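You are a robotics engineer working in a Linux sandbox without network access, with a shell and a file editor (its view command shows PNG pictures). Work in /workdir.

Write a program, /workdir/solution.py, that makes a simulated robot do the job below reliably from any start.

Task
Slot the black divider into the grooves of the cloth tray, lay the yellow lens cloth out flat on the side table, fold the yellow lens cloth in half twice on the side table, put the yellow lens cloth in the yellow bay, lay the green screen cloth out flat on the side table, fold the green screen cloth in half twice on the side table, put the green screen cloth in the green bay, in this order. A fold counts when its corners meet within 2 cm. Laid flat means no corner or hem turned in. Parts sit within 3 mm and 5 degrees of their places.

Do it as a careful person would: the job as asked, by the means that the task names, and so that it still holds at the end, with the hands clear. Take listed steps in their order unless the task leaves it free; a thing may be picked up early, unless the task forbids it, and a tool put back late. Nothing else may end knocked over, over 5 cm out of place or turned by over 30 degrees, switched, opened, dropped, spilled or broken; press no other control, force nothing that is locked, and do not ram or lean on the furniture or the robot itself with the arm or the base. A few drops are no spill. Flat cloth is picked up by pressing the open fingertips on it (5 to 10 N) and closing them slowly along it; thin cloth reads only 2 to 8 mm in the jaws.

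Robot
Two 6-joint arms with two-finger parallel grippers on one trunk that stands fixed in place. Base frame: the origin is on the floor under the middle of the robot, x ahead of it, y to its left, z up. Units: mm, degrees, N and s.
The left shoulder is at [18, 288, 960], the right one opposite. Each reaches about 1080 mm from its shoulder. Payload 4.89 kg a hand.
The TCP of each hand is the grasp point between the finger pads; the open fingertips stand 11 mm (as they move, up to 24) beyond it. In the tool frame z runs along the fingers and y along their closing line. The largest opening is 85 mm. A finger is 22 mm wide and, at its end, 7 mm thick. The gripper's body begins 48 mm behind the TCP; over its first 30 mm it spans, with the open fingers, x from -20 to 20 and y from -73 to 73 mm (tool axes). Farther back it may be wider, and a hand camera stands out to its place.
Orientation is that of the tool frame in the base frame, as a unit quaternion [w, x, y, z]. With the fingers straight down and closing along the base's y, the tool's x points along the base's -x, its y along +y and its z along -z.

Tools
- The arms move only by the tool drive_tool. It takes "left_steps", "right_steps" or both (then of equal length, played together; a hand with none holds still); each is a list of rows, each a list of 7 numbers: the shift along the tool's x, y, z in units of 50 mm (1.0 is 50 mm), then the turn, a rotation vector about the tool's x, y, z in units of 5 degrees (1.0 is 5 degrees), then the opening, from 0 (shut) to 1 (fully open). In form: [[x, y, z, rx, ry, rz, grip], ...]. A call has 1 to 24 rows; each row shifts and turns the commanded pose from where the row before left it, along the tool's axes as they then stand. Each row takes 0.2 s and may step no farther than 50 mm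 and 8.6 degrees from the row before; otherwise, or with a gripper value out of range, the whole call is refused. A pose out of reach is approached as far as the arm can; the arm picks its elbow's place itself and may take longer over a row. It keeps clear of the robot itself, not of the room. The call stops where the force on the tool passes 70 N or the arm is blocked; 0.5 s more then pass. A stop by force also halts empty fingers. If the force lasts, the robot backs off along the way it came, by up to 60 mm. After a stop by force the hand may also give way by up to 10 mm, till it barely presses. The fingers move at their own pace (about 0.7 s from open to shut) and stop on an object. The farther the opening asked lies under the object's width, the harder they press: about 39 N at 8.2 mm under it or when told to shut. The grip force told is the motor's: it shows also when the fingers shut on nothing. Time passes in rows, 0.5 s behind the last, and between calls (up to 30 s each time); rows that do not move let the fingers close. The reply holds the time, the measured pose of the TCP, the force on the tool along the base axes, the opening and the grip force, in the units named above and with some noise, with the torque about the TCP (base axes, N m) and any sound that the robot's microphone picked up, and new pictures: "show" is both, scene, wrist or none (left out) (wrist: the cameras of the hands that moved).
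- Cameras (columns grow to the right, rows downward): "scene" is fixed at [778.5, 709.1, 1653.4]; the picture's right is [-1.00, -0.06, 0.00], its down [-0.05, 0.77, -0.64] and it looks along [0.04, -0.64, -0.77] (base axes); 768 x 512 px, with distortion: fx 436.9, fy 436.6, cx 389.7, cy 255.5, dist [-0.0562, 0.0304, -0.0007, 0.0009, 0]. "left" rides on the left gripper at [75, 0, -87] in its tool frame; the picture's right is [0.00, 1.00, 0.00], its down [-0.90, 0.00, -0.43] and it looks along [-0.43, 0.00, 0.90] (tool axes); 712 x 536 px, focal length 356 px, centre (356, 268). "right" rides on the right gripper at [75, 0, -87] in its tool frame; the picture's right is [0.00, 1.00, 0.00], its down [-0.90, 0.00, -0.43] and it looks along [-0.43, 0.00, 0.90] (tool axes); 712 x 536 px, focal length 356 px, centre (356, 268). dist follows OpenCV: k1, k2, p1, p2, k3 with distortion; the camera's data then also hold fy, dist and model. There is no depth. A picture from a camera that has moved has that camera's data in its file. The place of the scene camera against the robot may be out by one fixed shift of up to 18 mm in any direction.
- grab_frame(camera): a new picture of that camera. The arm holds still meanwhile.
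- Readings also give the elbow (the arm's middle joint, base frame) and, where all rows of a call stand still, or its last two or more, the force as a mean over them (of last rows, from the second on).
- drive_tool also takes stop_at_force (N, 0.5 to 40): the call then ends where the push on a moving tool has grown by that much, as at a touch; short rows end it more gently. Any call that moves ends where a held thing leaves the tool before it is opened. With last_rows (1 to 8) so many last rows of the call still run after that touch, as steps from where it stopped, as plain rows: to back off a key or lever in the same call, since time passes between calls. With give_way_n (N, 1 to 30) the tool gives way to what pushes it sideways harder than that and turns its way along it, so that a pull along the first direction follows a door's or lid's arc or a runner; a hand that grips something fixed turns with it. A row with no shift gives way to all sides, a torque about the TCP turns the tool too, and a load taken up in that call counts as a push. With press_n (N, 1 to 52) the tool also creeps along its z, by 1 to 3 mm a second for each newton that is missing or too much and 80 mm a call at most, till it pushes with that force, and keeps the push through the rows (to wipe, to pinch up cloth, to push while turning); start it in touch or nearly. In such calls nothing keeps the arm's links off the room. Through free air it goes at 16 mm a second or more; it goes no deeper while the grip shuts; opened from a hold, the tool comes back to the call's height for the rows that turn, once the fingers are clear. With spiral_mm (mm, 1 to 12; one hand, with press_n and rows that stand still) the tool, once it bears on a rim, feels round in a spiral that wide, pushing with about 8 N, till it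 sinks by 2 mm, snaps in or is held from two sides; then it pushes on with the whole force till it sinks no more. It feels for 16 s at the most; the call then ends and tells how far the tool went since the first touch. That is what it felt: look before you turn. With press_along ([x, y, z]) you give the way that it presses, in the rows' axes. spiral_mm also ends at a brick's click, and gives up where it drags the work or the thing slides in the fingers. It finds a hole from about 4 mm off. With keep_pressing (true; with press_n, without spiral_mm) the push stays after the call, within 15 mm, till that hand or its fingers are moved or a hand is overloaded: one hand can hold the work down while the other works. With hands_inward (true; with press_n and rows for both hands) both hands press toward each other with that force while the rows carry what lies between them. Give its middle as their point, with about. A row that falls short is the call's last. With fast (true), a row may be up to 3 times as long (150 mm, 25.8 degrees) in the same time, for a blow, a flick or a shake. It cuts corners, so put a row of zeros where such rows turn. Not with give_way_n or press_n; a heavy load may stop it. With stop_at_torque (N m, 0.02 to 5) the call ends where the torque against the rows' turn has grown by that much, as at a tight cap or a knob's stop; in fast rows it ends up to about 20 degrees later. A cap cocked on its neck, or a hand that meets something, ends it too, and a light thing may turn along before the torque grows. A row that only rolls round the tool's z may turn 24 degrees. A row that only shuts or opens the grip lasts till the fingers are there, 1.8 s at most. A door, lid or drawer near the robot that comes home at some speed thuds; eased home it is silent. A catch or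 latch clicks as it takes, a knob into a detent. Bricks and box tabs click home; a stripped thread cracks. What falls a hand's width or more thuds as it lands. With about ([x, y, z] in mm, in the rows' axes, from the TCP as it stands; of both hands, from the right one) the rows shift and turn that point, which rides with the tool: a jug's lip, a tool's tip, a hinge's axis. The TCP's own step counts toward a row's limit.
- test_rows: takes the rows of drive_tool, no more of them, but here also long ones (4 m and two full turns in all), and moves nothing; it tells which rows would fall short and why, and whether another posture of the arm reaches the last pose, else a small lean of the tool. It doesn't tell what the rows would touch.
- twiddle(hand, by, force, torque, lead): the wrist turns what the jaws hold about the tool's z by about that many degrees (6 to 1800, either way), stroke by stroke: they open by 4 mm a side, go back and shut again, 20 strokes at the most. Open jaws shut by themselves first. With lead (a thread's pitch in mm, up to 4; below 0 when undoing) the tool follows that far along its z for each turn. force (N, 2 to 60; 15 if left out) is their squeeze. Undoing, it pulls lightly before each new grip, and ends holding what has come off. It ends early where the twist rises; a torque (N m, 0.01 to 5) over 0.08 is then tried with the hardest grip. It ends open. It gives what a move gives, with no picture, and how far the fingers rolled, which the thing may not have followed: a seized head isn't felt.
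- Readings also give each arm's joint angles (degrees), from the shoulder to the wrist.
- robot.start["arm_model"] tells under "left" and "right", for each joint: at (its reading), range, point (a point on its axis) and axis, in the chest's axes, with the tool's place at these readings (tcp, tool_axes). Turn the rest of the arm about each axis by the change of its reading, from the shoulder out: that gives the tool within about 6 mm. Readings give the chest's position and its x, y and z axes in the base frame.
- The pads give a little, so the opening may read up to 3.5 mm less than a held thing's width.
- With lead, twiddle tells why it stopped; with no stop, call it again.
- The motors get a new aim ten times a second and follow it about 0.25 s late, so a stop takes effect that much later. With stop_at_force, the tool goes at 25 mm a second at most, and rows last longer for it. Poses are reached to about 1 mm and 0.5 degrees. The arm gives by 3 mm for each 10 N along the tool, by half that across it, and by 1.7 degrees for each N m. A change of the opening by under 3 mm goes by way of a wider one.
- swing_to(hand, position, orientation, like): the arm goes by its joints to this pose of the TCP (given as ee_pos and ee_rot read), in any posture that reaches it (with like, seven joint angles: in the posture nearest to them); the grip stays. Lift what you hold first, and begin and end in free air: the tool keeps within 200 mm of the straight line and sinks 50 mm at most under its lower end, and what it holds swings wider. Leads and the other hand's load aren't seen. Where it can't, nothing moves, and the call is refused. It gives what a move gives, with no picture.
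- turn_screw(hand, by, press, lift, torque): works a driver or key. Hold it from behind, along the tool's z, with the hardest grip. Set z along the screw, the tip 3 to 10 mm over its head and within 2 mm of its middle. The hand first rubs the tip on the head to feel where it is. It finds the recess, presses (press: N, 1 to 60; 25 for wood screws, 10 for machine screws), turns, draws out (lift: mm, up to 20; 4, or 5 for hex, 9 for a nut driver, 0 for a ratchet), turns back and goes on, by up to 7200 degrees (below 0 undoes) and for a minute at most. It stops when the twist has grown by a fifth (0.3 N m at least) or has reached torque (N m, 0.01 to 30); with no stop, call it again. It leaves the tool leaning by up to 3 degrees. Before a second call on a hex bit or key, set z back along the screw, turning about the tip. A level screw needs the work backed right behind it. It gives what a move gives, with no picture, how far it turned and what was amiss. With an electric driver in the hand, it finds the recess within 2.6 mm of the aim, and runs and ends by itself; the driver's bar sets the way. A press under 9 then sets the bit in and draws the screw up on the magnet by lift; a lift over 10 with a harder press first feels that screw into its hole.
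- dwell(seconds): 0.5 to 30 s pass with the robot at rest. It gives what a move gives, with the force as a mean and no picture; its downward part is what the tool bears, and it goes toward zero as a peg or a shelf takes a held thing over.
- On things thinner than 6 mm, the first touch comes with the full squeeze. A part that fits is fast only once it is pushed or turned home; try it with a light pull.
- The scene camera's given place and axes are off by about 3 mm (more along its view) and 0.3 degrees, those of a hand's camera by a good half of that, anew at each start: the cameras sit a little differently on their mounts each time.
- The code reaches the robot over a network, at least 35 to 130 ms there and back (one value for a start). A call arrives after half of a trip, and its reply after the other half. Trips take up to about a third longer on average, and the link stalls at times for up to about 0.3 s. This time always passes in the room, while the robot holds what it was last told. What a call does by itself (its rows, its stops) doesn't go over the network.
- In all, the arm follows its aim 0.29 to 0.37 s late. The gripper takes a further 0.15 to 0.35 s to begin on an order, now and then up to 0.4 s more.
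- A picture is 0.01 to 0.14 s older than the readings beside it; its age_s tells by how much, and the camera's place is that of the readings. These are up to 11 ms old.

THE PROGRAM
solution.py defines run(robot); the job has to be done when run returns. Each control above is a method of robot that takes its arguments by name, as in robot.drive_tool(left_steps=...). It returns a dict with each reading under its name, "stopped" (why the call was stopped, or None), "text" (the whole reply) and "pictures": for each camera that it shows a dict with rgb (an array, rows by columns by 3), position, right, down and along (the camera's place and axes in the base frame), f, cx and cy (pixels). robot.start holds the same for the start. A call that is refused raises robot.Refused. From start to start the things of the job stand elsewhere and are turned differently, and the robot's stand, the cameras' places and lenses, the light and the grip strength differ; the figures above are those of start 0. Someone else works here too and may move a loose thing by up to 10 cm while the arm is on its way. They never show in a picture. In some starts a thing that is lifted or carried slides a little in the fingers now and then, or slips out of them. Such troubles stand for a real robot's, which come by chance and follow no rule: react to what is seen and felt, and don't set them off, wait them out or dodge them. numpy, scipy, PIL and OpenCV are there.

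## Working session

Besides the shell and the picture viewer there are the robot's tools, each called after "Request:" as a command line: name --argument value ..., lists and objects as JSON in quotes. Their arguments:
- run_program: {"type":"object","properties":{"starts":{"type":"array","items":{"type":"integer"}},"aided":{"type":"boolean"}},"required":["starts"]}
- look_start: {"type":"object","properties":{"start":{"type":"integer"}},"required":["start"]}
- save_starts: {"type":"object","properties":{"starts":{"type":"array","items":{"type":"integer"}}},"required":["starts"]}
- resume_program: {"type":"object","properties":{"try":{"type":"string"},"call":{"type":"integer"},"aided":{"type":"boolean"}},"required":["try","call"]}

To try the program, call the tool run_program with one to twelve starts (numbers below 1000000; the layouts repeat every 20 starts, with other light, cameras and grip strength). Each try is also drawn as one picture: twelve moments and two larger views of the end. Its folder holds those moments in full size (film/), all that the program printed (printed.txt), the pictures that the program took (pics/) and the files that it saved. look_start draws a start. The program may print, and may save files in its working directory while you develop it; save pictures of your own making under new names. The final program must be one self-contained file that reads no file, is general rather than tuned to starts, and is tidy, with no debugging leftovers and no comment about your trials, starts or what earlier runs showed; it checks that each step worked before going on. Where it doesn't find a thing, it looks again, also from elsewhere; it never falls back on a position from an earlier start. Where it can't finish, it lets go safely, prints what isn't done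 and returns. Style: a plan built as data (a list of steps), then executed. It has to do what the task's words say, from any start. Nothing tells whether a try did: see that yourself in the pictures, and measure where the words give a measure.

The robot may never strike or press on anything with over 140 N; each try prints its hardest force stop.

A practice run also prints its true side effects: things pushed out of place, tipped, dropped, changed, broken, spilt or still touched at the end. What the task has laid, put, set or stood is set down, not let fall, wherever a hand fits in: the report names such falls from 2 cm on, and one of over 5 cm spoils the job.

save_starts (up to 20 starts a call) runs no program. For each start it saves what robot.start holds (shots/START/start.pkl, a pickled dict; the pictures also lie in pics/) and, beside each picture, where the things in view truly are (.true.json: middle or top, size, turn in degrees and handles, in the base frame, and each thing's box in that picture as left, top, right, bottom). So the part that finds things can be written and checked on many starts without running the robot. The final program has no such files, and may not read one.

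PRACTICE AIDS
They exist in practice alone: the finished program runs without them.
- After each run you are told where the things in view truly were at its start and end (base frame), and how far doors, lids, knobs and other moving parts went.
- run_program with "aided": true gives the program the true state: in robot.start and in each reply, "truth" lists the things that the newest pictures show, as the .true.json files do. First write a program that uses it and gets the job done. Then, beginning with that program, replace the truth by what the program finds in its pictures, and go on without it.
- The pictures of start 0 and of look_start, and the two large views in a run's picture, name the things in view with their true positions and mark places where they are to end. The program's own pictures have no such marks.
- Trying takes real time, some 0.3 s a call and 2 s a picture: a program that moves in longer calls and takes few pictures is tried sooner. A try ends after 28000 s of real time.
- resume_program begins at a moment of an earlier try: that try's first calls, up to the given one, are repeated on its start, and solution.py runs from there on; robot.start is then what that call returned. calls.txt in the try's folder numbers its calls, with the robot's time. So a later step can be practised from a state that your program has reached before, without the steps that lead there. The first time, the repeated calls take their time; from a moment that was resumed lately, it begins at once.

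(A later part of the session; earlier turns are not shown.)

```bash
cd /workdir && python dev/sum.py 028 | cut -c1-700; python dev/f1s.py 028 | sort
```

```text
832 !the grip was lost !the grip was lost 
     <lay yellow 180> |01 125 L317 w329 L317 w301 L194 N1.5 w191 |05 169 L183 w180 L284 w324 L333 N2.6 w226 |09 231[8 0 8 5] relay |10 240[2 3 1 4] 
     <fold yellow 425> F2 |13 HALF(124 253 125 244) 
     <fold yellow 450> fold_a(3.6) G0 |15 QUARTER(116 142 140 169) |16 HALF(119 144 141 171) |17 139 L248 w225 L288 w289 L252 N0.2 w212 |21 239[1 2 7 9] iron [2, 3] |22 240[2 2 7 3] F2 |25 HALF(124 254 118 245) fold_a(4.9) G0 |27 QUARTER(119 125 126 124) 
     <put yellow 641> stow(4.6) 
     <lay green 716> |36 134 L172 w175 L185 w178 L218 N0.0 w186 |40 163 L281 w274 L278 N0.0 w192 |43 237[2 6 4 19] iron [3] |44 238[3 6 5 9] iron [1, 3] |45 238[3 4 4 7] relay |46 240[5 0 5 6] relay |47 240[4 6 5 6] 
     <fold green 978> F2 |50 HALF(120 250 121 240) 
     <fold green 1003> fold_a(8.0) G0 |52 QUARTER(120 124 124 124) 
     <put green 1022> !the tray is not wh |54 QUARTER(120 124 124 124) !the tray is not wh |56 QUARTER(120 124 124 124) !the tray is not wh |58 QUARTER(120 124 124 124) !the tray is not wh |60 QUARTER(120 124 124 124) !the tray is not wh |62 QUARTER(120 124 124 124) !the tray is not wh |64 QUARTER(120 124 125 124) END 1 clk 1126 real 2673
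833 
     <lay yellow 101> |01 124 L306 w327 L328 N2.3 w216 |04 183 L313 w306 L211 N0.5 w216 |07 241[7 1 0 7] 
     <fold yellow 261> F0 |10 HALF(126 248 120 240) |11 170 relay |12 173 L193 w212 L213 N2.5 w191 |15 123 L226 w223 L255 w275 L282 N1.8 w196 |19 171 L227 w244 L257 w261 L271 w237 L241 w218 L238 w256 L293 N2.4 w192 |26 217 L258 w245 L245 N1.9 w181 |29 126 L253 w307 L260 w266 L266 w268 L222 N0.6 w219 |34 241[2 2 1 4] F2 |37 HALF(117 246 122 240) 
     <fold yellow 901> fold_a(11.3) G1 |39 QUARTER(117 118 122 117) 
     <put yellow 920> stow(4.4) 
     <lay green 970> |46 131 L213 w212 L217 N0.0 w223 |49 237[2 1 8 2] iron [2] |50 237[2 1 3 2] 
     <fold green 1065> F0 |53 HALF(124 248 120 241) |54 170 L229 w215 L217 w209 L263 w287 L279 N1.3 w194 |59 239[3 15 8 6] END 4 clk 1245 real 3493
834 
     <lay yellow 119> |02 125 pick_u(0.0) !the pinch missed t |03 125 !the cloth hangs bu |05 122 L241 w273 L261 N0.1 w179 |08 228[8 1 12 11] relay |09 242[1 6 4 2] 
     <fold yellow 264> F2 |12 HALF(121 248 119 247) 
     <fold yellow 288> fold_a(3.0) G0 |14 QUARTER(121 113 120 119) 
     <put yellow 306> stow(4.9) 
     <lay green 369> |22 132 L276 w295 L281 N2.6 w180 |25 165 L292 w326 L332 N7.9 w226 |28 166 L304 open_u(0.1) L304 w285 L301 N0.0 w195 |32 241[6 4 1 2] 
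     <fold green 620> F2 |35 HALF(126 249 122 237) 
     <fold green 644> fold_a(4.6) G0 |37 QUARTER(109 131 127 173) |38 HALF(112 126 129 180) |39 129 L207 w237 L257 N0.0 w202 |42 239[12 2 9 5] iron [0, 2] |43 233[4 1 9 3] iron [2] |44 225 L304 w291 L294 N0.0 w204 |47 239[14 5 5 3] iron [0] |48 239[4 6 5 3] F1 |51 HALF(118 242 119 242) fold_a(10.0) G1 |53 QUARTER(123 120 121 126) 
     <put green 907> stow(5.2) 
     <lay green 961> |none |60 101 L217 w201 L209 w189 L199 N0.9 w199 |64 165 L214 w201 L210 w205 L214 w215 L218 w272 L264 N0.1 w169 |70 235[6 10 5 8] END 4 clk 1282 real 3510
835 
     <lay yellow 162> |01 126 L311 N0.6 !the grip was lost |03 173 relay |04 240[3 19 5 4] iron [1] |05 240[4 6 4 4] iron [1] |06 240[3 6 4 4] relay |07 242[4 3 19 6] iron [2, 3] |08 242[4 3 18 1] iron [2] |09 243[4 3 2 1] 
     <fold yellow 302> F1 |12 HALF(129 247 118 244) |13 172 L235 w230 L224 w238 L248 N2.2 w221 |17 167 L294 N1.7 w182 |19 240[4 29 2 2] iron [1] |20 241[5 9 3 3] iron [1] |21 241[4 6 3 3] relay |22 239[3 3 2 5] F1 |25 HALF(117 242 127 244) |26 169 L227 w221 L256 w273 L215 N0.6 w184 |30 190 L315 w325 L221 N2.7 w219 |33 237[5 7 1 2] F1 |36 HALF(119 246 118 234) |37 168 relay |38 170 L227 w217 L222 N2.2 w234 |41 137 L233 w233 L222 N1.5 w176 |44 203 L315 w321 L223 N0.3 w226 |47 240[6 4 0 8] iron [3] |48 240[6 3 1 2] F2 |none |none |none !the yellow cloth i |none |none !the yellow cloth i |none |none !the yellow cloth i |none |none !the yellow cloth i |none |none !the yellow cloth i |none |none !
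836 
     <lay yellow 100> |01 124 L290 N1.0 w171 |03 238[2 4 7 4] iron [2] |04 239[2 4 0 4] 
     <fold yellow 162> F2 |07 HALF(122 246 121 237) 
     <fold yellow 186> fold_a(3.2) G1 |09 QUARTER(119 119 127 119) 
     <put yellow 209> !the packet does no |15 QUARTER(117 120 123 120) stow(3.0) !not all layers are |20 QUARTER(110 186 117 177) |21 HALF(111 190 119 178) |22 130 L253 w296 L297 N0.0 open_u(0.1) L297 N0.9 w202 |26 236[3 1 4 21] iron [3] |27 239[2 2 5 6] L305 w285 L215 N0.0 w203 |30 237[10 5 2 5] iron [0] |31 237[4 5 2 5] F2 |34 HALF(120 246 123 237) fold_a(6.4) G0 |36 QUARTER(116 142 125 148) |37 HALF(117 144 125 150) |38 132 L155 w156 L208 N0.6 w223 |41 190 relay |42 238[2 8 4 6] iron [1] |43 237[2 5 5 6] relay |44 227[32 11 7 7] L304 w329 L216 N3.9 w215 |47 169 L189 w190 L310 w325 L323 N3.2 w195 |51 159 L304 w326 L320 N0.2 w201 |54 216 relay |55 233[4 5 1 2] relay |56 239[5 6 12 3] iron [
     <lay green 1109> |69 140 L220 w219 L232 N0.0 w226 |72 237[5 1 3 2] 
     <fold green 1192> F2 |75 HALF(125 245 120 236) |76 168 L215 w207 L213 N2.6 w207 |79 130 END 4 clk 1316 real 3537
837 
     <lay yellow 100> |01 123 pick_u(0.0) !the pinch missed t |02 123 L298 w326 L325 N3.6 w215 |05 239[5 12 3 3] iron [1] |06 240[4 2 3 3] relay |07 242[5 10 1 2] iron [1] |08 241[5 2 2 2] 
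     <fold yellow 246> F1 |11 HALF(126 252 120 243) 
     <fold yellow 269> fold_a(8.9) G1 |13 QUARTER(122 124 129 164) |14 HALF(124 125 130 165) |15 130 L229 w216 L218 w208 L219 N2.7 w219 |19 166 L299 w290 L281 N0.0 w242 !the grip was lost |22 238[3 6 2 6] relay |23 238[4 2 4 3] relay |24 240[4 3 21 2] iron [2] |25 240[4 4 17 3] iron [2] |26 240[4 4 15 2] relay |27 240[3 6 5 18] iron [3] |28 241[4 7 6 6] F0 |31 HALF(131 252 118 243) |32 171 L221 w206 L239 N1.7 w211 |35 140 L232 w224 L230 N2.6 w201 |38 138 relay |39 124 L238 w218 L224 N1.3 w196 |42 160 L246 w263 L270 w272 L264 w248 L267 w277 L202 N1.6 w190 |48 199 L279 w251 L268 w240 L265 w266 L151 w161 L179 w174 L260 w304 !no two neighbourin |55 164 END 8 clk 1227 real 3412
838 
     <lay yellow 105> |01 125 L328 N1.5 !the grip was lost |03 143 L305 w325 L324 N0.5 w203 |06 235[4 1 5 2] 
     <fold yellow 243> F0 |09 HALF(121 245 129 240) |10 173 relay |11 174 L309 w309 L221 N5.0 w209 |14 239[8 6 4 4] F1 |17 HALF(128 249 117 237) |18 170 relay |19 174 L217 w207 L216 N0.8 w204 |22 163 L285 N0.0 open_u(0.0) L282 N0.3 w203 |25 242[1 11 2 12] iron [1, 3] |26 242[2 7 3 4] F0 |29 HALF(124 252 121 237) |30 170 relay |31 170 L220 w205 L221 w197 L215 N1.0 w211 |35 201 relay |36 200 L257 w262 L263 N1.6 w189 |39 206 L297 w284 L196 N1.0 w207 |42 239[5 4 9 3] iron [2] |43 240[5 3 3 3] F1 |46 HALF(125 250 122 238) |47 170 relay |48 175 L235 w219 L207 N0.5 w185 |51 221 L305 w274 L198 N0.2 w206 |54 242[6 5 3 5] F0 |57 HALF(125 242 126 243) 
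     <fold yellow 1159> fold_a(3.1) G1 |59 QUARTER(120 117 130 125) END 5 clk 1210 real 3357
839 
     <lay yellow 105> |01 125 pick_u(0.0) !the pinch missed t |02 125 L216 w250 L245 N0.8 w173 |05 208 relay |06 216 relay |07 222 L275 w283 L267 N7.5 w221 !the grip was lost |10 144 L278 w310 L154 w157 L230 N0.7 w215 |14 176 L319 w325 L180 N7.5 w180 |17 234[6 14 8 4] iron [1, 2] |18 239[6 14 10 5] iron [1, 2] |19 233[3 6 16 5] relay |20 236[13 9 9 5] iron [0, 1, 2] |21 237[13 1 7 5] iron [0, 2] |22 234[6 0 9 3] relay |23 238[14 8 3 3] iron [0, 1] |24 239[15 3 3 3] iron [0] |25 236[7 0 5 3] L283 w262 L270 N6.1 w212 |28 239[7 17 0 2] iron [0, 1] |29 148 pick_u(0.3) !the pinch missed t |30 150 L226 w235 L236 N2.3 w184 |33 237[2 12 24 5] iron [1, 2] |34 224 L286 w264 L268 N1.1 w180 |37 221 L276
840 
     <lay yellow 95> |01 126 pick_u(0.0) !the pinch missed t |02 126 L228 w243 L261 N0.0 w168 |05 230[7 8 6 8] relay |06 238[5 2 2 6] 
     <fold yellow 207> F0 |09 HALF(120 244 119 243) 
     <fold yellow 231> fold_a(6.1) G0 |11 QUARTER(119 124 123 124) 
     <put yellow 248> stow(4.7) 
     <lay green 300> |18 135 L202 w184 L196 w192 L201 w226 L225 w226 L216 N0.5 w198 |24 144 L264 w271 L274 N0.5 w187 |27 179 L287 w277 L277 N0.3 w156 |30 229[6 2 11 3] relay |31 237[3 5 2 5] 
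     <fold green 622> F2 |34 HALF(120 246 123 237) 
     <fold green 646> fold_a(9.2) G1 |36 QUARTER(120 117 120 124) 
     <put green 664> stow(3.4) |none |none |none |none |43 116 L217 w254 L269 N0.0 w198 |46 236[20 4 6 5] iron [0] |47 236[9 4 6 6] iron [0] |48 236[6 5 6 6] F0 |51 HALF(122 249 122 238) fold_a(3.2) G0 |53 QUARTER(118 126 122 114) stow(4.2) 
     <lay green 985> |none |60 115 L196 w190 L223 w200 L211 N2.6 w185 |64 136 L271 N0.8 w197 |66 203 relay |67 239[5 12 1 2] iron [1] |68 233[6 10 9 2] iron [1, 2] |69 233[6 12 6 3] END 4 clk 1245 real 3356
841 
     <lay yellow 98> |01 126 L301 w299 L309 N0.5 w212 |04 240[11 3 3 4] iron [0] |05 239[2 3 2 4] relay |06 241[5 10 0 3] iron [1] |07 241[4 2 2 3] 
     <fold yellow 227> F0 |10 HALF(126 250 120 242) |11 170 L247 w232 L234 N0.5 w154 |14 201 L294 w281 L255 N1.0 w186 |17 228[5 3 0 3] relay |18 238[4 5 6 1] F1 |21 HALF(123 251 117 238) 
     <fold yellow 444> fold_a(9.7) G1 |23 QUARTER(118 121 124 152) |24 HALF(118 122 125 153) |25 126 !the cloth hangs bu |27 135 L239 w253 L247 N1.1 w210 |30 242[4 4 2 5] F1 |33 HALF(121 248 121 242) fold_a(5.8) G0 |35 QUARTER(120 122 122 122) 
     <put yellow 608> stow(4.4) 
     <lay green 669> |43 135 L191 w182 L195 N0.4 w214 |46 202 L277 w310 L304 N0.0 w206 |49 239[1 5 7 1] 
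     <fold green 827> F0 |52 HALF(117 247 123 238) 
     <fold green 850> fold_a(2.9) G0 |54 QUARTER(123 80 118 84) |55 HALF(124 81 120 85) |56 99 L185 w185 L173 w191 L201 N1.1 w223 |60 149 L249 w291 L287 N0.4 w210 |63 239[1 1 6 15] iron [2, 3] |64 239[0 1 6 9] iron [3] |65 239[0 1 6 10] relay |66 241[2 2 12 6] iron [2, 3] |67 239[1 2 10 3] iron [2] |68 239[1 4 6 3] relay |69 241[2 6 5 6] F0 |72 HALF(118 244 120 244) fold_a(4.2) G0 |74 QUARTER(116 118 122 127) 
     <put green 1200> stow(4.2) END 0 clk 1272 real 3366
842 
     <lay yellow 100> |01 123 pick_u(0.0) !the pinch missed t |02 123 L226 w220 L211 N0.7 w200 |05 240[2 8 2 5] iron [1] |06 241[1 4 3 5] 
     <fold yellow 203> F2 |09 HALF(118 245 119 239) 
     <fold yellow 227> fold_a(6.9) G1 |11 QUARTER(118 121 122 122) 
     <put yellow 246> stow(3.9) 
     <lay green 296> |18 129 L297 w296 L317 N0.2 w215 |21 236[7 5 1 3] 
     <fold green 380> F2 |24 HALF(125 245 120 243) |25 169 relay |26 170 L211 w216 L277 w262 L282 N3.9 w207 |30 238[6 4 0 2] F1 |33 HALF(113 247 125 236) |34 166 relay |35 169 L216 w209 L216 N0.0 w178 |38 194 relay |39 216 L299 w288 L300 N5.4 w195 |42 238[4 0 15 7] iron [2, 3] |43 238[3 1 15 2] iron [2] |44 238[4 0 12 2] relay |45 238[3 6 0 14] iron [1, 3] |46 238[4 4 2 8] iron [3] |47 238[4 4 3 7] F0 |none |none |none !the green cloth is |none |none !the green cloth is |none |none !the green cloth is |none |none !the green cloth is |none |none !the green cloth is |none |none !the green cloth is |none |none !the green cloth is |none |none !the green cloth is |none |none !the green cloth is |
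843 
     <lay yellow 103> |01 126 L277 N1.4 w211 |03 240[4 3 7 4] 
     <fold yellow 156> F1 |06 HALF(121 239 122 244) 
     <fold yellow 180> fold_a(3.0) G0 |08 QUARTER(121 115 123 129) |09 HALF(122 117 126 129) |10 119 !the cloth hangs bu |12 118 !the cloth hangs bu |14 123 !the cloth hangs bu |16 122 L191 w201 L207 w190 L213 N0.0 w190 |20 228[6 12 7 9] relay |21 242[4 1 14 5] iron [2] |22 241[2 1 9 6] iron [2] |23 242[2 2 8 5] relay |24 244[4 7 5 8] iron [1, 3] |25 244[4 4 6 5] F1 |28 HALF(122 247 119 244) fold_a(6.9) G0 |30 QUARTER(120 125 125 127) 
     <put yellow 514> stow(4.3) 
     <lay green 567> |37 132 L305 w284 L307 N0.2 w203 |40 240[6 9 6 2] iron [0, 1] |41 239[6 6 6 2] 
     <fold green 662> F2 |44 HALF(117 241 119 242) 
     <fold green 686> fold_a(2.7) G0 |46 QUARTER(120 120 115 125) 
     <put green 706> stow(6.0) 
     <lay green 765> |none |53 114 L203 w240 L238 N4.0 w288 |56 173 L291 w308 L304 N8.2 w186 |59 237[4 9 4 3] iron [1] |60 237[5 4 4 3] 
     <fold green 995> F2 |63 HALF(116 243 118 240) 
     <fold green 1020> fold_a(2.8) G1 |65 QUARTER(109 142 124 173) |66 HALF(110 144 126 175) |67 132 !the cloth hangs bu |69 124 L160 w170 L206 w231 L220 N3.3 w215 |73 151 L312 w325 L326 N5.9 w226 |76 224 END 4 clk 1289 real 3480
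F0 833 d10 T-0.6 -0.8 w189 214 [126, 248, 120, 240] dm [-67.  -2.] c6 
F0 833 d53 T0.0 -1.1 w189 204 [124, 248, 120, 241] dm [-65.   9.] c3 
F0 837 d31 T-0.0 0.1 w190 213 [131, 252, 118, 243] dm [-56.   7.] c3 BAD
F0 838 d09 T-0.3 0.2 w181 207 [121, 245, 129, 240] dm [-73.   4.] c3 BAD
F0 838 d29 T-0.1 0.1 w192 212 [124, 252, 121, 237] dm [-60.   5.] c2 
F0 838 d57 T0.5 0.3 w192 211 [125, 242, 126, 243] dm [-74.   2.] c5 
F0 840 d09 T0.1 0.2 w176 216 [120, 244, 119, 243] dm [-62.   3.] c1 
F0 840 d51 T-0.4 0.1 w181 207 [122, 249, 122, 238] dm [-62.   2.] c11 
F0 841 d10 T-0.1 0.0 w190 217 [126, 250, 120, 242] dm [-64.  -3.] c3 
F0 841 d52 T0.2 -0.2 w192 209 [117, 247, 123, 238] dm [-57.  -2.] c2 
F0 841 d72 T-0.2 0.0 w190 215 [118, 244, 120, 244] dm [-63.   9.] c1 
F1 834 d51 T0.6 -0.3 w185 214 [118, 242, 119, 242] dm [-59.  -2.] c4 
F1 835 d12 T-0.1 -0.2 w193 219 [129, 247, 118, 244] dm [-64.   5.] c2 BAD
F1 835 d25 T0.6 0.3 w186 217 [117, 242, 127, 244] dm [-66.  -7.] c5 BAD
F1 835 d36 T0.3 -0.1 w184 213 [119, 246, 118, 234] dm [-61.   1.] c3 
F1 837 d11 T0.4 0.5 w194 214 [126, 252, 120, 243] dm [-62.  -5.] c6 
F1 838 d17 T-0.2 0.5 w186 215 [128, 249, 117, 237] dm [-64.   2.] c4 BAD
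F1 838 d46 T0.3 0.0 w188 205 [125, 250, 122, 238] dm [-65.  14.] c2 
F1 841 d21 T0.0 0.0 w189 210 [123, 251, 117, 238] dm [-55.  -8.] c3 
F1 841 d33 T-0.2 0.8 w194 215 [121, 248, 121, 242] dm [-63.  -8.] c7 
F1 842 d33 T0.5 0.6 w187 210 [113, 247, 125, 236] dm [-65.   0.] c7 BAD
F1 843 d06 T-0.6 -0.2 w192 217 [121, 239, 122, 244] dm [-77.  23.] c2 
F1 843 d28 T0.0 0.2 w192 218 [122, 247, 119, 244] dm [-84.  34.] c1 
F2 832 d13 T0.5 -0.5 w183 219 [124, 253, 125, 244] dm [-71.   2.] c3 
F2 832 d25 T0.8 -0.3 w189 220 [124, 254, 118, 245] dm [-62.  -7.] c7 
F2 832 d50 T-0.3 0.0 w188 219 [120, 250, 121, 240] dm [-59.   0.] c2 
F2 833 d37 T0.3 -0.3 w191 216 [117, 246, 122, 240] dm [-63.   1.] c3 
F2 834 d12 T-0.7 -0.2 w197 217 [121, 248, 119, 247] dm [-62.   3.] c2 
F2 834 d35 T0.7 -0.4 w189 219 [126, 249, 122, 237] dm [-65.  -1.] c6 
F2 836 d07 T0.1 -0.1 w189 215 [122, 246, 121, 237] dm [-70.  -5.] c2 
F2 836 d34 T0.0 0.1 w183 214 [120, 246, 123, 237] dm [-66.  -5.] c2 
F2 836 d60 T-0.4 -0.5 w190 217 [117, 244, 119, 238] dm [-59.   1.] c2 
F2 836 d75 T0.8 0.3 w181 204 [125, 245, 120, 236] dm [-67.   8.] c3 
F2 840 d34 T-0.7 -0.6 w191 213 [120, 246, 123, 237] dm [-60.   3.] c2 
F2 842 d09 T0.6 0.3 w187 217 [118, 245, 119, 239] dm [-60.   2.] c1 
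F2 842 d24 T-0.1 0.1 w183 213 [125, 245, 120, 243] dm [-64.   9.] c2 
F2 843 d44 T0.8 0.1 w185 219 [117, 241, 119, 242] dm [-62.   4.] c2 
F2 843 d63 T0.3 0.3 w186 214 [116, 243, 118, 240] dm [-64.   1.] c5 
```

```bash
cd /workdir; ls dev; wc -l dev/core.py dev/table.py dev/cloth.py dev/main.py dev/dbg.py; cat dev/cloth.py
```

```text
acc.py
an17.py
an17b.py
bay.py
build.py
cloth.py
cloth_010.py
core.py
corners.py
dbg.py
exp1.py
exp2.py
exp3.py
exp4.py
exp5.py
exp6.py
f1.py
f1s.py
fake.py
g.png
g2.png
grid.py
halves.py
lib0.py
lint.py
m0.png
m12.png
m18.png
m6.png
main.py
mont.py
old
pic.py
picks.py
slide.py
stats.py
stows.py
sum.py
t1.py
t2.py
t3.py
t4.py
table.py
vis.py
x13.py
x14.py
x15.py
x16.py
x17.py
x18.py
x26.py
x27d.py
  343 dev/core.py
  540 dev/table.py
  553 dev/cloth.py
   60 dev/main.py
   68 dev/dbg.py
 1564 total


# ---------------------------------------------------------------- seeing cloth

CLOTH = 243.0
Grip = namedtuple("Grip", "edge out yaw")  # a point of the outline, the way out of the cloth there, and the hand's yaw


class Corner:
    """A point of a cloth's outline, with how little it looks like one of the four sewn corners."""

    def __init__(self, view, index):
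        border = view.border
        self.sides = [np.roll(border, -index, 0), np.roll(border[::-1], index + 1, 0)]
        lines = [fit_line(side[6:32]) for side in self.sides]
        self.hems = [way for _, way in lines]
        self.out = -unit(self.hems[0] + self.hems[1])
        near = np.vstack([side[:12] for side in self.sides])
        self.at = near[np.argmax(near @ self.out)]
        apex = crossing(*lines)
        blunt = min(norm(near - apex).min(), 30.0)
        if blunt < 5:
            self.at = (apex + self.at) / 2
        angle = np.degrees(np.arccos(np.clip(self.hems[0] @ self.hems[1], -1, 1)))
        straight = min(map(self.straight_run, self.sides))
        self.flaw = (max(abs(angle - 90) - 6, 0) / 8 + max(blunt - 3, 0) / 2 + max(50 - straight, 0) / 20
                     + max(view.creased(patch(self.at - 26 * self.out, self.out, 40, 60), 95) - 1.2, 0))

    def grip(self, near):
        return Grip(self.at, self.out, jaw_yaw(self.out, near))

    @staticmethod
    def straight_run(side):
        for length in range(20, 60, 5):
            run = side[4:length]
            if np.abs((run - run[0]) @ across(unit(run[-1] - run[0]))).max() > 1.5 + 0.018 * length:
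                break
        return length - 5


class ClothView:
    """One cloth as it lies on the table, seen from above."""

    def __init__(self, views, region):
        self.region, self.border = region, outline(region)
        self.side = np.sqrt(cv2.contourArea(self.border.astype(np.float32)))
        self.middle = self.border.mean(0)
        self.core = grown(region, -4)
        shades = [np.log(cv2.GaussianBlur(v.rgb.astype(np.float32).sum(2), (0, 0), 1.3) + 20) for v in views]
        seen = [grown(v.seen, -4) for v in views]
        self.creases = 100 * sum(np.hypot(*np.gradient(s)) * ok for s, ok in zip(shades, seen)) / np.maximum(sum(seen), 1)
        self.corners = [Corner(self, index) for index in self.sharp_points()]
        self.quad = quad = fit_quad(self.border)
        self.lengths = norm(np.roll(quad, -1, 0) - quad)
        self.tips = np.array([self.border[np.argmin(norm(self.border - corner))] for corner in quad])
        self.missing = norm(self.tips - quad)
        self.outs = [unit(unit(quad[k] - quad[k - 1]) + unit(quad[k] - quad[k - 3])) for k in range(4)]
        self.stray = max(abs(cv2.pointPolygonTest(quad.astype(np.float32), tuple(p), True)) for p in self.border[::3])
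        self.views = views  #D

    def creased(self, points, percentile):
        creases = self.creases[cell(points)][self.core[cell(points)]]
        return float(np.percentile(creases, percentile)) if len(creases) > 20 else 10.0

    def sharp_points(self):
        a, b = np.roll(self.border, 18, 0) - self.border, np.roll(self.border, -18, 0) - self.border
        angles = np.degrees(np.arctan2(b[:, 0] * a[:, 1] - b[:, 1] * a[:, 0], (a * b).sum(1))) % 360
        found = []
        for index in np.argsort(angles):
            if angles[index] < 145 and all(abs(wrap(index - other, len(angles))) > 22 for other in found):
                found.append(index)
        return found

    def is_sheet(self):
        """Spread out, though perhaps not to its very corners."""
        return self.side > CLOTH - 16 and self.lengths.min() > CLOTH - 32 and self.missing.max() < 45

    def is_flat(self):
        return self.side > CLOTH - 10 and self.lengths.min() > CLOTH - 14 and self.missing.max() < 7.5 and self.stray < 7.5

    def is_folded(self, times):
        """Layers that do not meet make the outline wider than half the cloth."""
        excess = self.lengths - [CLOTH / 2, CLOTH / times] * 2
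        fits = np.all((excess < ((4.5, 12, 4.5, 12), (6, 12, 12, 6.5))[times - 1]) & (excess > -9))
        return bool(fits) and self.stray < 12 and (times == 2 or self.creased(GRID[grown(self.region, -14)], 99.5) < 7)


# ---------------------------------------------------------------- handling cloth

OPENING, BITE, TILT = 46.0, 9.0, 3.0  # a pinch: the jaws' opening, how far one finger starts off the hem, and their tilt
DEPTH = OPENING - BITE
OVERHANG, SCOOP = 30.0, 58.0  # a packet is clamped where it juts over the table's edge, with the tool leaning so far


class Cloth:
    """The work on one cloth. Each check leaves the view that the next piece of work starts from."""

    def __init__(self, table, colour):
        self.table, self.arms, self.colour = table, table.arms, colour
        self.at = table.at
        self.dice = np.random.default_rng(0)
        self.dice = np.random.default_rng(abs(START))  #D
        self.other = next(name for name in COLOURS if name != colour)
        self.foreign = np.zeros(SHAPE, bool)
        self.view = self.bare = None
        self.best, self.mends, self.clearings, self.bunched = 0.0, 0, 0, []

    def see(self, pictures, height=1.0, colour=None):
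        table = self.table
        views = [TopView(picture, table.z + height) for picture in pictures]
        mask = agreed(views, [v.colour(colour or self.colour) for v in views])
        self.foreign = grown(grown(agreed(views, [v.colour(self.other) for v in views]), -2), 6)
        found = regions(mask & ~table.tray.holds(GRID, 3), 2500)
        return ClothView(views, found[0]) if found else None

    def look_at(self, place):
        table = self.table
        poses = {h: self.at(h, (min(place[0], table.edge + 142), place[1] + SIDE[h] * 110), 310, 0) for h in HANDS}
        pictures = self.arms.pictures(poses, gaps=dict.fromkeys(HANDS, FULL_GAP))
        table.note([TopView(picture, table.z) for picture in pictures])
        return self.see(pictures)

    def look(self):
        """The cloth in both hands' cameras; it is searched for if it is not at the work spot."""
        table = self.table
        self.view = self.look_at((table.edge + 142, table.spot))
        if self.view is None:
            self.view = next(filter(None, map(self.see, table.overviews())), None)
        if self.view and abs(self.view.middle[1] - table.spot) > 150:
            self.view = self.look_at((self.view.middle[0], np.clip(self.view.middle[1], table.spot - 150, table.spot + 150)))
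        dview(self, self.view, "look")  #D
        return self.view

    def peek(self, hand, place):
        view = self.see(self.arms.pictures({hand: self.at(hand, place, 230, 0)}, gaps={hand: FULL_GAP}))
        if view is None:
            raise Setback(f"the {self.colour} cloth is not in view")
        dview(self, view, "peek")  #D
        return view

    def is_free(self, edge, out):
        """Whether the fingers find only this cloth and the bare table around this point of the outline."""
        finger, jaws = patch(edge + 15 * out, out, 16, 26), patch(edge - 11 * out, out, 68, 28)
        return finger[:, 0].max() > self.table.edge + 8 and not (
            (self.table.taken | self.foreign)[cell(jaws)].any() or self.table.tray.holds(jaws, 14).any())

    # -- single moves

    def pinch_poses(self, hand, grip, opening=OPENING):
        middle = grip.edge + grip.out * (BITE - opening / 2)
        return [self.at(hand, middle, height, grip.yaw, level_jaws=True, lean=-TILT * grip.out) for height in (70, 4)]

    def can_pinch(self, grips):
        return all(self.is_free(grip.edge, grip.out) and None not in self.pinch_poses(h, grip) for h, grip in grips.items())

    def work_jaws(self, outs, first, last, press):
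        """Change the opening while pressing on the table, so that the inner finger stays where it is."""
        rows, count = {}, 11
        for hand, out in outs.items():
            shift = self.arms.measured(hand)[1].T @ np.append(out, 0) * (last - first) / 2 / count / 50
            gaps = np.linspace(first, last, count + 1)[1:] / FULL_GAP
            rows[hand] = [[*map(float, shift), 0, 0, 0, float(gap)] for gap in gaps] + [[0.0] * 6 + [last / FULL_GAP]]
        self.arms.fingers(dict.fromkeys(outs, [first] * 3), press_n=press)
        self.arms.drive(rows, press_n=press)

    def pinch(self, grips, opening=OPENING):
        """One finger pins the cloth; the other starts just off its edge and slides up to the first. Tells whether that caught it."""
        arms, self.view = self.arms, None
        poses = {h: self.pinch_poses(h, grip, opening) for h, grip in grips.items()}
        idle = {h: self.table.aside(h) for h in HANDS if h not in grips and not arms.holds(h)}
        arms.move({**{h: poses[h][0] for h in grips}, **idle}, {h: poses[h][1] for h in grips}, gaps=dict.fromkeys(grips, opening))
        self.work_jaws({h: grip.out for h, grip in grips.items()}, opening, 0.0, 7)
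        g0 = {h: arms.gap(h) for h in grips}  #D
        arms.move({h: arms.shifted(h, 20 * UP) for h in grips}, step=8)
        say("PINCH", caller(), [(h[0], g0[h], arms.gap(h)) for h in grips])  #D
        return all(map(arms.holds, grips))

    def grasp(self, grips, opening=OPENING):
        if not self.pinch(grips, opening):
            raise Setback("the pinch missed the cloth")

    def iron(self, grips):
        """A pinch played backward: one finger pins the cloth, the other strokes it out to the hem."""
        arms, self.view, stroke = self.arms, None, 66.0
        poses = {h: [self.at(h, grip.edge, height, grip.yaw, level_jaws=True, lean=2 * grip.out) for height in (45, 5)]
                 for h, grip in grips.items()}
        arms.move(*({h: poses[h][k] for h in grips} for k in (0, 1)), gaps=dict.fromkeys(grips, 0.0))
        self.work_jaws({h: grip.out for h, grip in grips.items()}, 0.0, stroke, 6)
        arms.move({h: arms.shifted(h, 60 * UP) for h in grips}, step=25)

    def handle(self, view):
        """The point of a heap that is nearest to its middle and has nothing else beneath it."""
        table, points = self.table, GRID[view.core]
        crowded = grown(table.taken | ~grown(view.region, 2) & self.foreign, 45)[view.core]
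        costs = norm(points - points.mean(0)) + 500 * crowded + 5000 * table.tray.holds(points, 45)
        return points[np.argmin(costs)] if costs.min() < 5000 else None

    def carry_heap(self, middle, goal):
        """Take a cloth by its middle and let it down at another place."""
        arms, table, self.view = self.arms, self.table, None
        hand = "left" if middle[1] > table.spot + 50 else "right"
        yaw = table.tray_yaw() if table.tray.holds(middle) else 0.0
        arms.move({hand: self.at(hand, middle, 150, yaw), OTHER[hand]: table.aside(OTHER[hand])},
                  {hand: self.at(hand, middle, 62, yaw)}, gaps={hand: 60.0})
        arms.touch(hand, self.at(hand, middle, -10, yaw), force=5)
        arms.fingers({hand: np.linspace(60, 0, 12)}, press_n=7)
        arms.move({hand: self.at(hand, middle, 290, yaw)}, {hand: self.at(hand, goal, 290, 0)}, step=30, holding=[hand], rest=2)
        arms.move({hand: self.at(hand, goal, 60, 0)}, step=25, holding=[hand])
        arms.touch(hand, self.at(hand, goal, 15, 0))
        table.let_go({hand: np.zeros(2)})

    def fetch(self, view):
        """Bring the cloth to the work spot, from the table or out of the tray."""
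        place = view and self.handle(view)
        self.carry_heap(self.find_in_tray() if place is None else place, (self.table.edge + 130, self.table.spot))

    # -- from a heap to a sheet

    def pick_up(self, view):
        """Take the heap by the point that looks most like a free corner; the ends of a whole diagonal are sure to be corners.

        After it has hung bunched, the choice is left more to chance, and a small pinch takes only the upper layers.
        """
        def doubt(corner):
            return (min(corner.flaw, 9) + self.dice.uniform(0, 2 + 3 * len(self.bunched))
                    + max(corner.at[0] - self.table.edge - 300, 0) / 8 - 8 * (norm(view.border - corner.at).max() > 1.2 * CLOTH)
                    + 10 * any(norm(corner.at - held) < 70 for held in self.bunched[-1:]))
        opening, inside = (30.0, 22.0) if len(self.bunched) % 3 == 2 else (40.0, 0.0)
        for corner in sorted(view.corners, key=doubt):
            for hand in HANDS if corner.at[1] > self.table.spot else HANDS[::-1]:
                grip = corner.grip(0)
                if self.can_pinch({hand: grip}):
                    self.grasp({hand: grip._replace(edge=grip.edge - inside * grip.out)}, opening)
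                    return hand
        self.fetch(view)
        raise Setback("no edge of the cloth was free")

    def trail(self, hand):
        """Hang the cloth from one hand, then draw it out along the table."""
        arms, table, side = self.arms, self.table, SIDE[hand]
        x, start, tip = table.edge + 140, table.spot - side * 160, arms.tip(hand)
        arms.move({hand: self.at(hand, (min(tip[0], x + 50), tip[1]), 220, arms.yaw(hand))},
                  {hand: self.at(hand, (x, start), 335, 0)}, step=38, holding=[hand], rest=2)
        arms.move({hand: self.at(hand, (x, start + side * 285), 60, 0)},
                  {hand: self.at(hand, (x, start + side * 335), 35, 0, lean=(0, -side * 15))}, step=28, holding=[hand])

    def both(self, ahead, height, width, yaws):
        """The hands side by side over the work spot, so far beyond the table's front edge."""
        table = self.table
        middle = table.spot - table.away * max(width / 2 - 120, 0)
        return {h: self.at(h, (table.edge + ahead, middle + SIDE[h] * width / 2), height, yaws[h]) for h in HANDS}

    def level_yaws(self):
        """The hands' yaws once the line between them is turned parallel to the table's edge."""
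        turn = wrap(90 - heading(self.arms.tip("left") - self.arms.tip("right")))
        return {h: wrap(self.arms.yaw(h) + turn) for h in HANDS}

    def stretch(self, yaws, least):
        """Lift the cloth and part the hands till it is taut; gives the width at which it hangs easy."""
        arms = self.arms
        width = np.clip(norm(arms.tip("left") - arms.tip("right")) - 20, least, 250)
        arms.move(self.both(80, CLOTH + 4, width, yaws), step=35, holding=HANDS)
        arms.move(self.both(80, CLOTH + 4, 1.35 * CLOTH, yaws), step=2.5, stop_at_force=1.5, holding=HANDS)
        say("  taut at %.0f" % norm(arms.tip("left") - arms.tip("right")))  #D
< truncated lines 324-356 >
... for c in corners
                     if SIDE[hand] * (c.at - held)[1] > 60 and self.can_pinch({hand: c.grip(0)})}
            tip = max(reach, key=reach.get, default=None)
            if tip is None or reach[tip] < 0.62:
                self.bunched.append(held)
                raise Setback("the cloth hangs bunched")
            say("  trail length %.0f flaw %.1f worst %.1f" % (reach[tip] * CLOTH, tip.flaw, worst))  #D
            diagonal = reach[tip] > 1.1
            neighbours = [c for c in reach if 0.6 + 0.02 * min(c.flaw, 4) < reach[c] < 1.03 and c.flaw < max(worst, 2.5 * diagonal)]
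            if neighbours:
                corner = min(neighbours, key=lambda c: c.flaw + c.at[0] / 15)
                yaw = np.clip(self.hem_yaws({hand: corner.at, holder: held})[hand], -90, 90)
                say("NOTE N%.1f" % corner.flaw)  #D
                if self.pinch({hand: corner.grip(yaw)}, opening):
                    self.lay_down()
                    self.bunched = []
                    return
                opening = OPENING
            elif self.pinch({hand: tip.grip(0)}):
                yaws = {h: SIDE[h] * 80 for h in HANDS} if diagonal else self.level_yaws()
                width = self.stretch(yaws, 215 if diagonal else 140)
                self.drape(width, yaws, 220 if diagonal else 238, 4)
                table.let_go({holder: np.zeros(2)})
                holder, worst = hand, 9.0 if width > CLOTH else 4.0
        raise Setback("no two neighbouring corners were found")

    def hem_ends(self, view):
        """Grips on two corners with one straight hem between them, if the view shows any; the near hem is best."""
        pairs, shortest = [], 160 if view.side > 180 else CLOTH - 20
        if view.is_sheet() and view.missing[[0, 3]].max() < 22:
            pairs.append((-1.0, [(view.tips[k], view.outs[k]) for k in (0, 3)]))
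        for a, b in itertools.combinations(view.corners, 2):
            length, way = norm(b.at - a.at), unit(b.at - a.at)
            aligned = min(max(hem @ way for hem in a.hems), max(-hem @ way for hem in b.hems))
            if shortest < length < CLOTH + 14 and aligned > 0.9 and max(a.flaw, b.flaw) < (4 if view.side < 222 else 9):
                cost = a.flaw + b.flaw + abs(length - CLOTH) / 8 + 3 * abs(way[0]) + (a.at[0] + b.at[0]) / 70
                pairs.append((cost, [(c.at, c.out) for c in (a, b)]))
        for _, ends in sorted(pairs, key=lambda pair: pair[0]):
            ends = dict(zip(HANDS, sorted(ends, key=lambda end: -end[0][1])))
            yaws = self.hem_yaws({h: edge for h, (edge, _) in ends.items()})
            grips = {h: Grip(edge, out, jaw_yaw(out, yaws[h])) for h, (edge, out) in ends.items()}
            if abs(yaws["left"] + 90) < 65 and self.can_pinch(grips):
                return grips
        return None

    def corner_grips(self, view, corners, inside=(0, 0, 0, 0)):
        """Grips at corners of a sheet: the left hand for the left ones, the camera outward."""
        hands, yaws = ("right", "right", "left", "left"), (135, 45, -45, -135)
        return {hands[k]: Grip(view.quad[k] - inside[k] * view.outs[k], view.outs[k], jaw_yaw(view.outs[k], yaws[k])) for k in corners}

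    def make_room(self):
        """Move the other cloth back toward the tray if it reaches into the work spot."""
        table = self.table
        self.clearings += 1
        view = self.see(next(table.overviews()), colour=self.other)
        place = view and self.handle(view)
        if place is not None and (table.away * (view.border[:, 1] - table.spot)).max() > -150:
            say("NOTE room")  #D
            self.carry_heap(place, table.tray.middle + (0, table.away * 160))

    def lay_out(self):
        """One round toward a flat cloth: fetch it, open it up, lay it anew by a hem, or stroke out its corners."""
        table, view = self.table, self.view or self.look()
        best, mends, self.best, self.mends = self.best, self.mends, 0.0, 0
        if view is None:
            self.fetch(None)
            return
        curled = [k for k in range(4) if view.missing[k] > 6]
        if view.is_sheet() and view.side > CLOTH - 13 and curled and mends % 3 < 2:
            say("NOTE iron", curled)  #D
            self.best, self.mends = best, mends + 1
            self.iron(self.corner_grips(view, curled, np.minimum(2 * view.missing + 24, 60)))
            return
        hopeful = view.side > best + 5 or view.is_sheet() and mends < 15
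        grips = self.hem_ends(view) if hopeful else None
        if grips:
            say("NOTE relay")  #D
            self.best, self.mends = max(best, view.side), mends + 3 - mends % 3
            self.grasp(grips)
            self.lay_down(norm(self.arms.tip("left") - self.arms.tip("right")) + 2)
        else:
            intruding = self.foreign & ~table.tray.holds(GRID, 30) & (abs(GRID[..., 1] - table.spot) < 140)
            if intruding.sum() > 1000 and self.clearings < 3:
                self.make_room()
                view = self.look() or view
            self.open_up(view)

    def lies_flat(self):
        """Flat, clear of other things and square enough to the table to be folded there."""
        view = self.look()
        return bool(view and view.is_flat() and view.quad[:, 0].min() > self.table.edge + 3
                    and abs(unit(view.quad[1] - view.quad[0])[1]) < 0.26 and self.can_pinch(self.corner_grips(view, (1, 2)))
                    and self.is_free(view.quad[[2, 3]].mean(0), np.array([0.0, 1.0])))

    # -- folding

    def arch(self, starts, ends, peak, last, angles, leans=None):
        """Carry the held edge along part of a half ellipse; starts and ends give each hand's place and yaw."""
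        stages = []
        for angle in np.radians(angles):
            share, height = (1 - np.cos(angle)) / 2, last + (peak - last) * np.sin(angle)
            stages.append({h: self.at(h, p + share * (ends[h][0] - p), height, yaw + share * wrap(ends[h][1] - yaw),
                                      lean=leans[h] * share ** 4 if leans else (0, 0)) for h, (p, yaw) in starts.items()})
        return stages

    def slid(self, picture, tip, out):
        """How far a corner of the lower layer has moved from where its tip was."""
        points = GRID[grown(TopView(picture, self.table.z + 1).colour(self.colour), -1) & (norm(GRID - tip) < 50)]
        if len(points) < 200:
            return np.zeros(2)
        shift = points[points @ out > (points @ out).max() - 2].mean(0) + 2.5 * out - tip
        say("  slid", np.round(shift, 1))  #D
        return shift if 4 < norm(shift) < 45 else np.zeros(2)

    def fold_toward(self):
        """Both hands bring the far corners onto the near ones."""
        arms, view = self.arms, self.view
        near = self.corner_grips(view, (3, 0), [DEPTH] * 4)
        self.grasp(self.corner_grips(view, (2, 1)))
        starts = {h: (arms.tip(h)[:2], arms.yaw(h)) for h in HANDS}
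        ends = {h: (grip.edge - (5, 0), grip.yaw) for h, grip in near.items()}
        *stages, last = self.arch(starts, ends, 80, 7, np.arange(24, 145, 20))
        pictures = arms.pictures(last, *stages, step=18, holding=HANDS)
        shifts = [self.slid(picture, view.tips[k], view.outs[k]) for picture, k in zip(pictures, (3, 0))]
        ends = {h: (ends[h][0] + (shift[0], np.mean(shifts, 0)[1]), ends[h][1]) for h, shift in zip(HANDS, shifts)}
        lean, sweep, climb = vary("F", (45, 36, 36), (45, 42, 0), (60, 40, 22))  #D
        leans = {h: -lean * grip.out for h, grip in near.items()}
        arms.move(*self.arch(starts, ends, 80, 16, (156, 168, 180), leans), step=12, holding=HANDS)
        self.table.let_go({h: sweep * grip.out for h, grip in near.items()}, 12, climb)

    def left_end(self):
        quad = self.view.quad
        out = unit(quad[2] + quad[3] - quad[0] - quad[1])
        return Grip(quad[[2, 3]].mean(0), out, jaw_yaw(out, 0))

    def fold_across(self):
        """One hand takes both layers at the middle of the left end and lays them on the right end."""
        arms, hand, grip, goal = self.arms, "right", self.left_end(), self.view.quad[[0, 1]].mean(0)
        self.grasp({hand: grip})
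        start, end = (arms.tip(hand)[:2], grip.yaw), (goal + (DEPTH - 5) * grip.out, grip.yaw)
        lean, sweep, climb = vary("G", (45, 36, 36), (45, 46, 0))  #D
        arms.move(*self.arch({hand: start}, {hand: end}, 72, 21, np.arange(20, 181, 20), {hand: lean * grip.out}), step=18, holding=[hand])
        self.table.let_go({hand: -sweep * grip.out}, 12, climb)

    def inspect(self, times):
        """A close look at the folded cloth."""
        table = self.table
        place = np.array([table.edge + 100, table.spot - 60 * (times - 1)])
        for higher in (0, 60):
            self.view = self.see([table.close_look("right", place, 160 + higher, 0)], 3.5 * times)
            if self.view is None or norm(self.view.middle + (15, 0) - place) < 45:
                break
            place = self.view.middle + (15, 0)
        dview(self, self.view, "half" if times == 1 else "quarter")  #D
        return self.view

    def is_folded(self, times):
        return bool(self.inspect(times)) and self.view.is_folded(times) and (times == 2 or self.can_pinch({"right": self.left_end()}))

    # -- stowing

    def push_to_edge(self, view):
        """Slide the packet a little over the table's front edge; gives its four corners' place, but for the droop, and its diagonal."""
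        arms, table, hand = self.arms, self.table, "right"
        for _ in range(4):
            far, way = view.quad[[1, 2]].mean(0), unit(view.quad[1] + view.quad[2] - view.quad[0] - view.quad[3])
            corners = view.quad[1] - (CLOTH / 2 - 2) * way
            push = corners[0] - table.edge + OVERHANG
            say("  push %.1f" % push)  #D
            if push < 6:
                return corners, unit(way + across(way))
            arms.move(*({hand: self.at(hand, far + (24, 0), height, 0)} for height in (60, 2)), gaps={hand: 56.0})
            arms.fingers({hand: [56.0] * 2}, press_n=3)
            arms.move({hand: arms.shifted(hand, (far[0] + 10 - push - arms.tip(hand)[0], 0, 0))}, step=8, press_n=3)
            arms.move({hand: arms.shifted(hand, (6, 0, 40))}, step=20)
            view = self.peek(hand, (table.edge + 45, far[1]))
        raise Setback("the packet does not slide to the table's edge")

    def take_packet(self, corners, inward):
        """The lower finger rises along the table's side and gathers the drooping layers; the packet is lifted by its four corners."""
        arms, table, hand, yaw = self.arms, self.table, "right", jaw_yaw(inward, 135)
        lower = corners + inward * (table.edge - 12.5 - corners[0]) / inward[0] + (0, 8)
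        place = lower + 33 * inward

        def scoop(back, height):
            return {hand: self.at(hand, place - back * inward, height, yaw, lean=SCOOP * inward)}
        arms.move(scoop(90, 90), scoop(70, -7), gaps={hand: FULL_GAP})
        arms.move(scoop(0, -7), step=16)
        arms.move(scoop(0, 24), step=6)
        dshots(arms, "scoop", [hand])  #D
        arms.fingers({hand: [55.0, 25.0, 0.0]})
        dshots(arms, "clamp", [hand])  #D
        g0 = arms.gap(hand)  #D
        above = place + (45, 0)
        arms.move(scoop(-10, 60), {hand: self.at(hand, above, 210, yaw)}, step=20, holding=[hand])
        say("PINCH stow", [("r", g0, arms.gap(hand))])  #D
        picture = arms.pictures({"left": self.at("left", above + (0, 320), 230, -90)}, gaps={"left": FULL_GAP}, holding=[hand])[0]
        dpic("hang", picture)  #D
        if TopView(picture, table.z).colour(self.colour)[cell(patch(above - (0, 15), toward(0), 220, 130))].sum() > 150:
            raise Setback("not all layers are in the jaws")

    def lay_in_bay(self):
        """Draw the hanging packet in over one corner of the bay and along its diagonal."""
        arms, hand, bay = self.arms, "right", self.table.bay(self.colour)
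        ahead = bay.way * np.sign(bay.way[0])
        way, middle = -unit(ahead + across(ahead)), bay.middle + 6 * ahead
        trailing = 12 if self.colour == "yellow" else 0

        def over(along, height):
            return {hand: self.at(hand, middle + along * way, height, jaw_yaw(way, 135), lean=-trailing * way)}
        arms.move(over(-140, 190), step=30, rest=1, holding=[hand])
        arms.move(over(-100, 100), over(-33, 66), over(42, FLOOR + 12), step=12, holding=[hand])
        dshots(arms, "down", [hand])  #D
        arms.fingers({hand: 20.0})
        arms.move(over(53, 26), over(60, 60), over(62, 120), step=12)

    def stow(self):
        table, view, self.view = self.table, self.view, None
        empty = TopView(table.sight_tray(), table.z + FLOOR)
        self.bare = self.bare or np.median(empty.grain()[table.bay(self.colour).holds(GRID, -20)])
        self.take_packet(*self.push_to_edge(view))
        self.lay_in_bay()

    def in_tray(self, picture):
        """Where the cloth shows inside the tray; on a floor of its own colour it shows by its weave."""
        table = self.table
        view, bay = TopView(picture, table.z + FLOOR + 6), table.bay(self.colour)
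        grain, bare = view.grain(), self.bare or 255
        weave = np.percentile(grain[bay.holds(GRID, -20)], 60)
        floor = bay.holds(GRID, 10) & (grain <= max(0.45 * bare + 0.55 * weave, 1.35 * bare))
        found = regions(grown(view.colour(self.colour) & view.seen & table.tray.holds(GRID) & ~floor, 2), 2500)
        found = found and regions(grown(found[0], -16), 200)
        return grown(found[0], 10) if found else None

    def find_in_tray(self):
        """A place to take the cloth by, well clear of the tray's walls."""
        table = self.table
        region = self.in_tray(table.over_tray())
        if region is None:
            raise Setback(f"the {self.colour} cloth is not in view")
        middle = GRID[region].mean(0)
        bay = min(map(table.bay, COLOURS), key=lambda bay: norm(bay.middle - middle))
        return bay.middle + unit(middle - bay.middle) * min(norm(middle - bay.middle), 25)

    def is_stowed(self):
        """It lies in its bay, still a small square, and nothing of it hangs over the rim or the divider."""
        table, bay = self.table, self.table.bay(self.colour)
        picture = table.over_tray()
        dbay(self, picture)  #D
        rim, region = TopView(picture, table.z + RIM), self.in_tray(picture)
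        if region is None or (rim.colour(self.colour) & rim.seen & bay.holds(GRID, 40) & ~bay.holds(GRID, 10)).sum() > 150:
            say("BAY none or over the rim")  #D
            return False
        box = Box.around(GRID[region])
        say("BAY %.0f %.0f fill %.2f" % (box.length, box.width, region.sum() / box.length / box.width))  #D
        square = CLOTH / 2 - 8 < box.width and box.length < CLOTH / 2 + 30 and region.sum() > 0.73 * box.length * box.width
        return square and bay.holds(box.middle)
```

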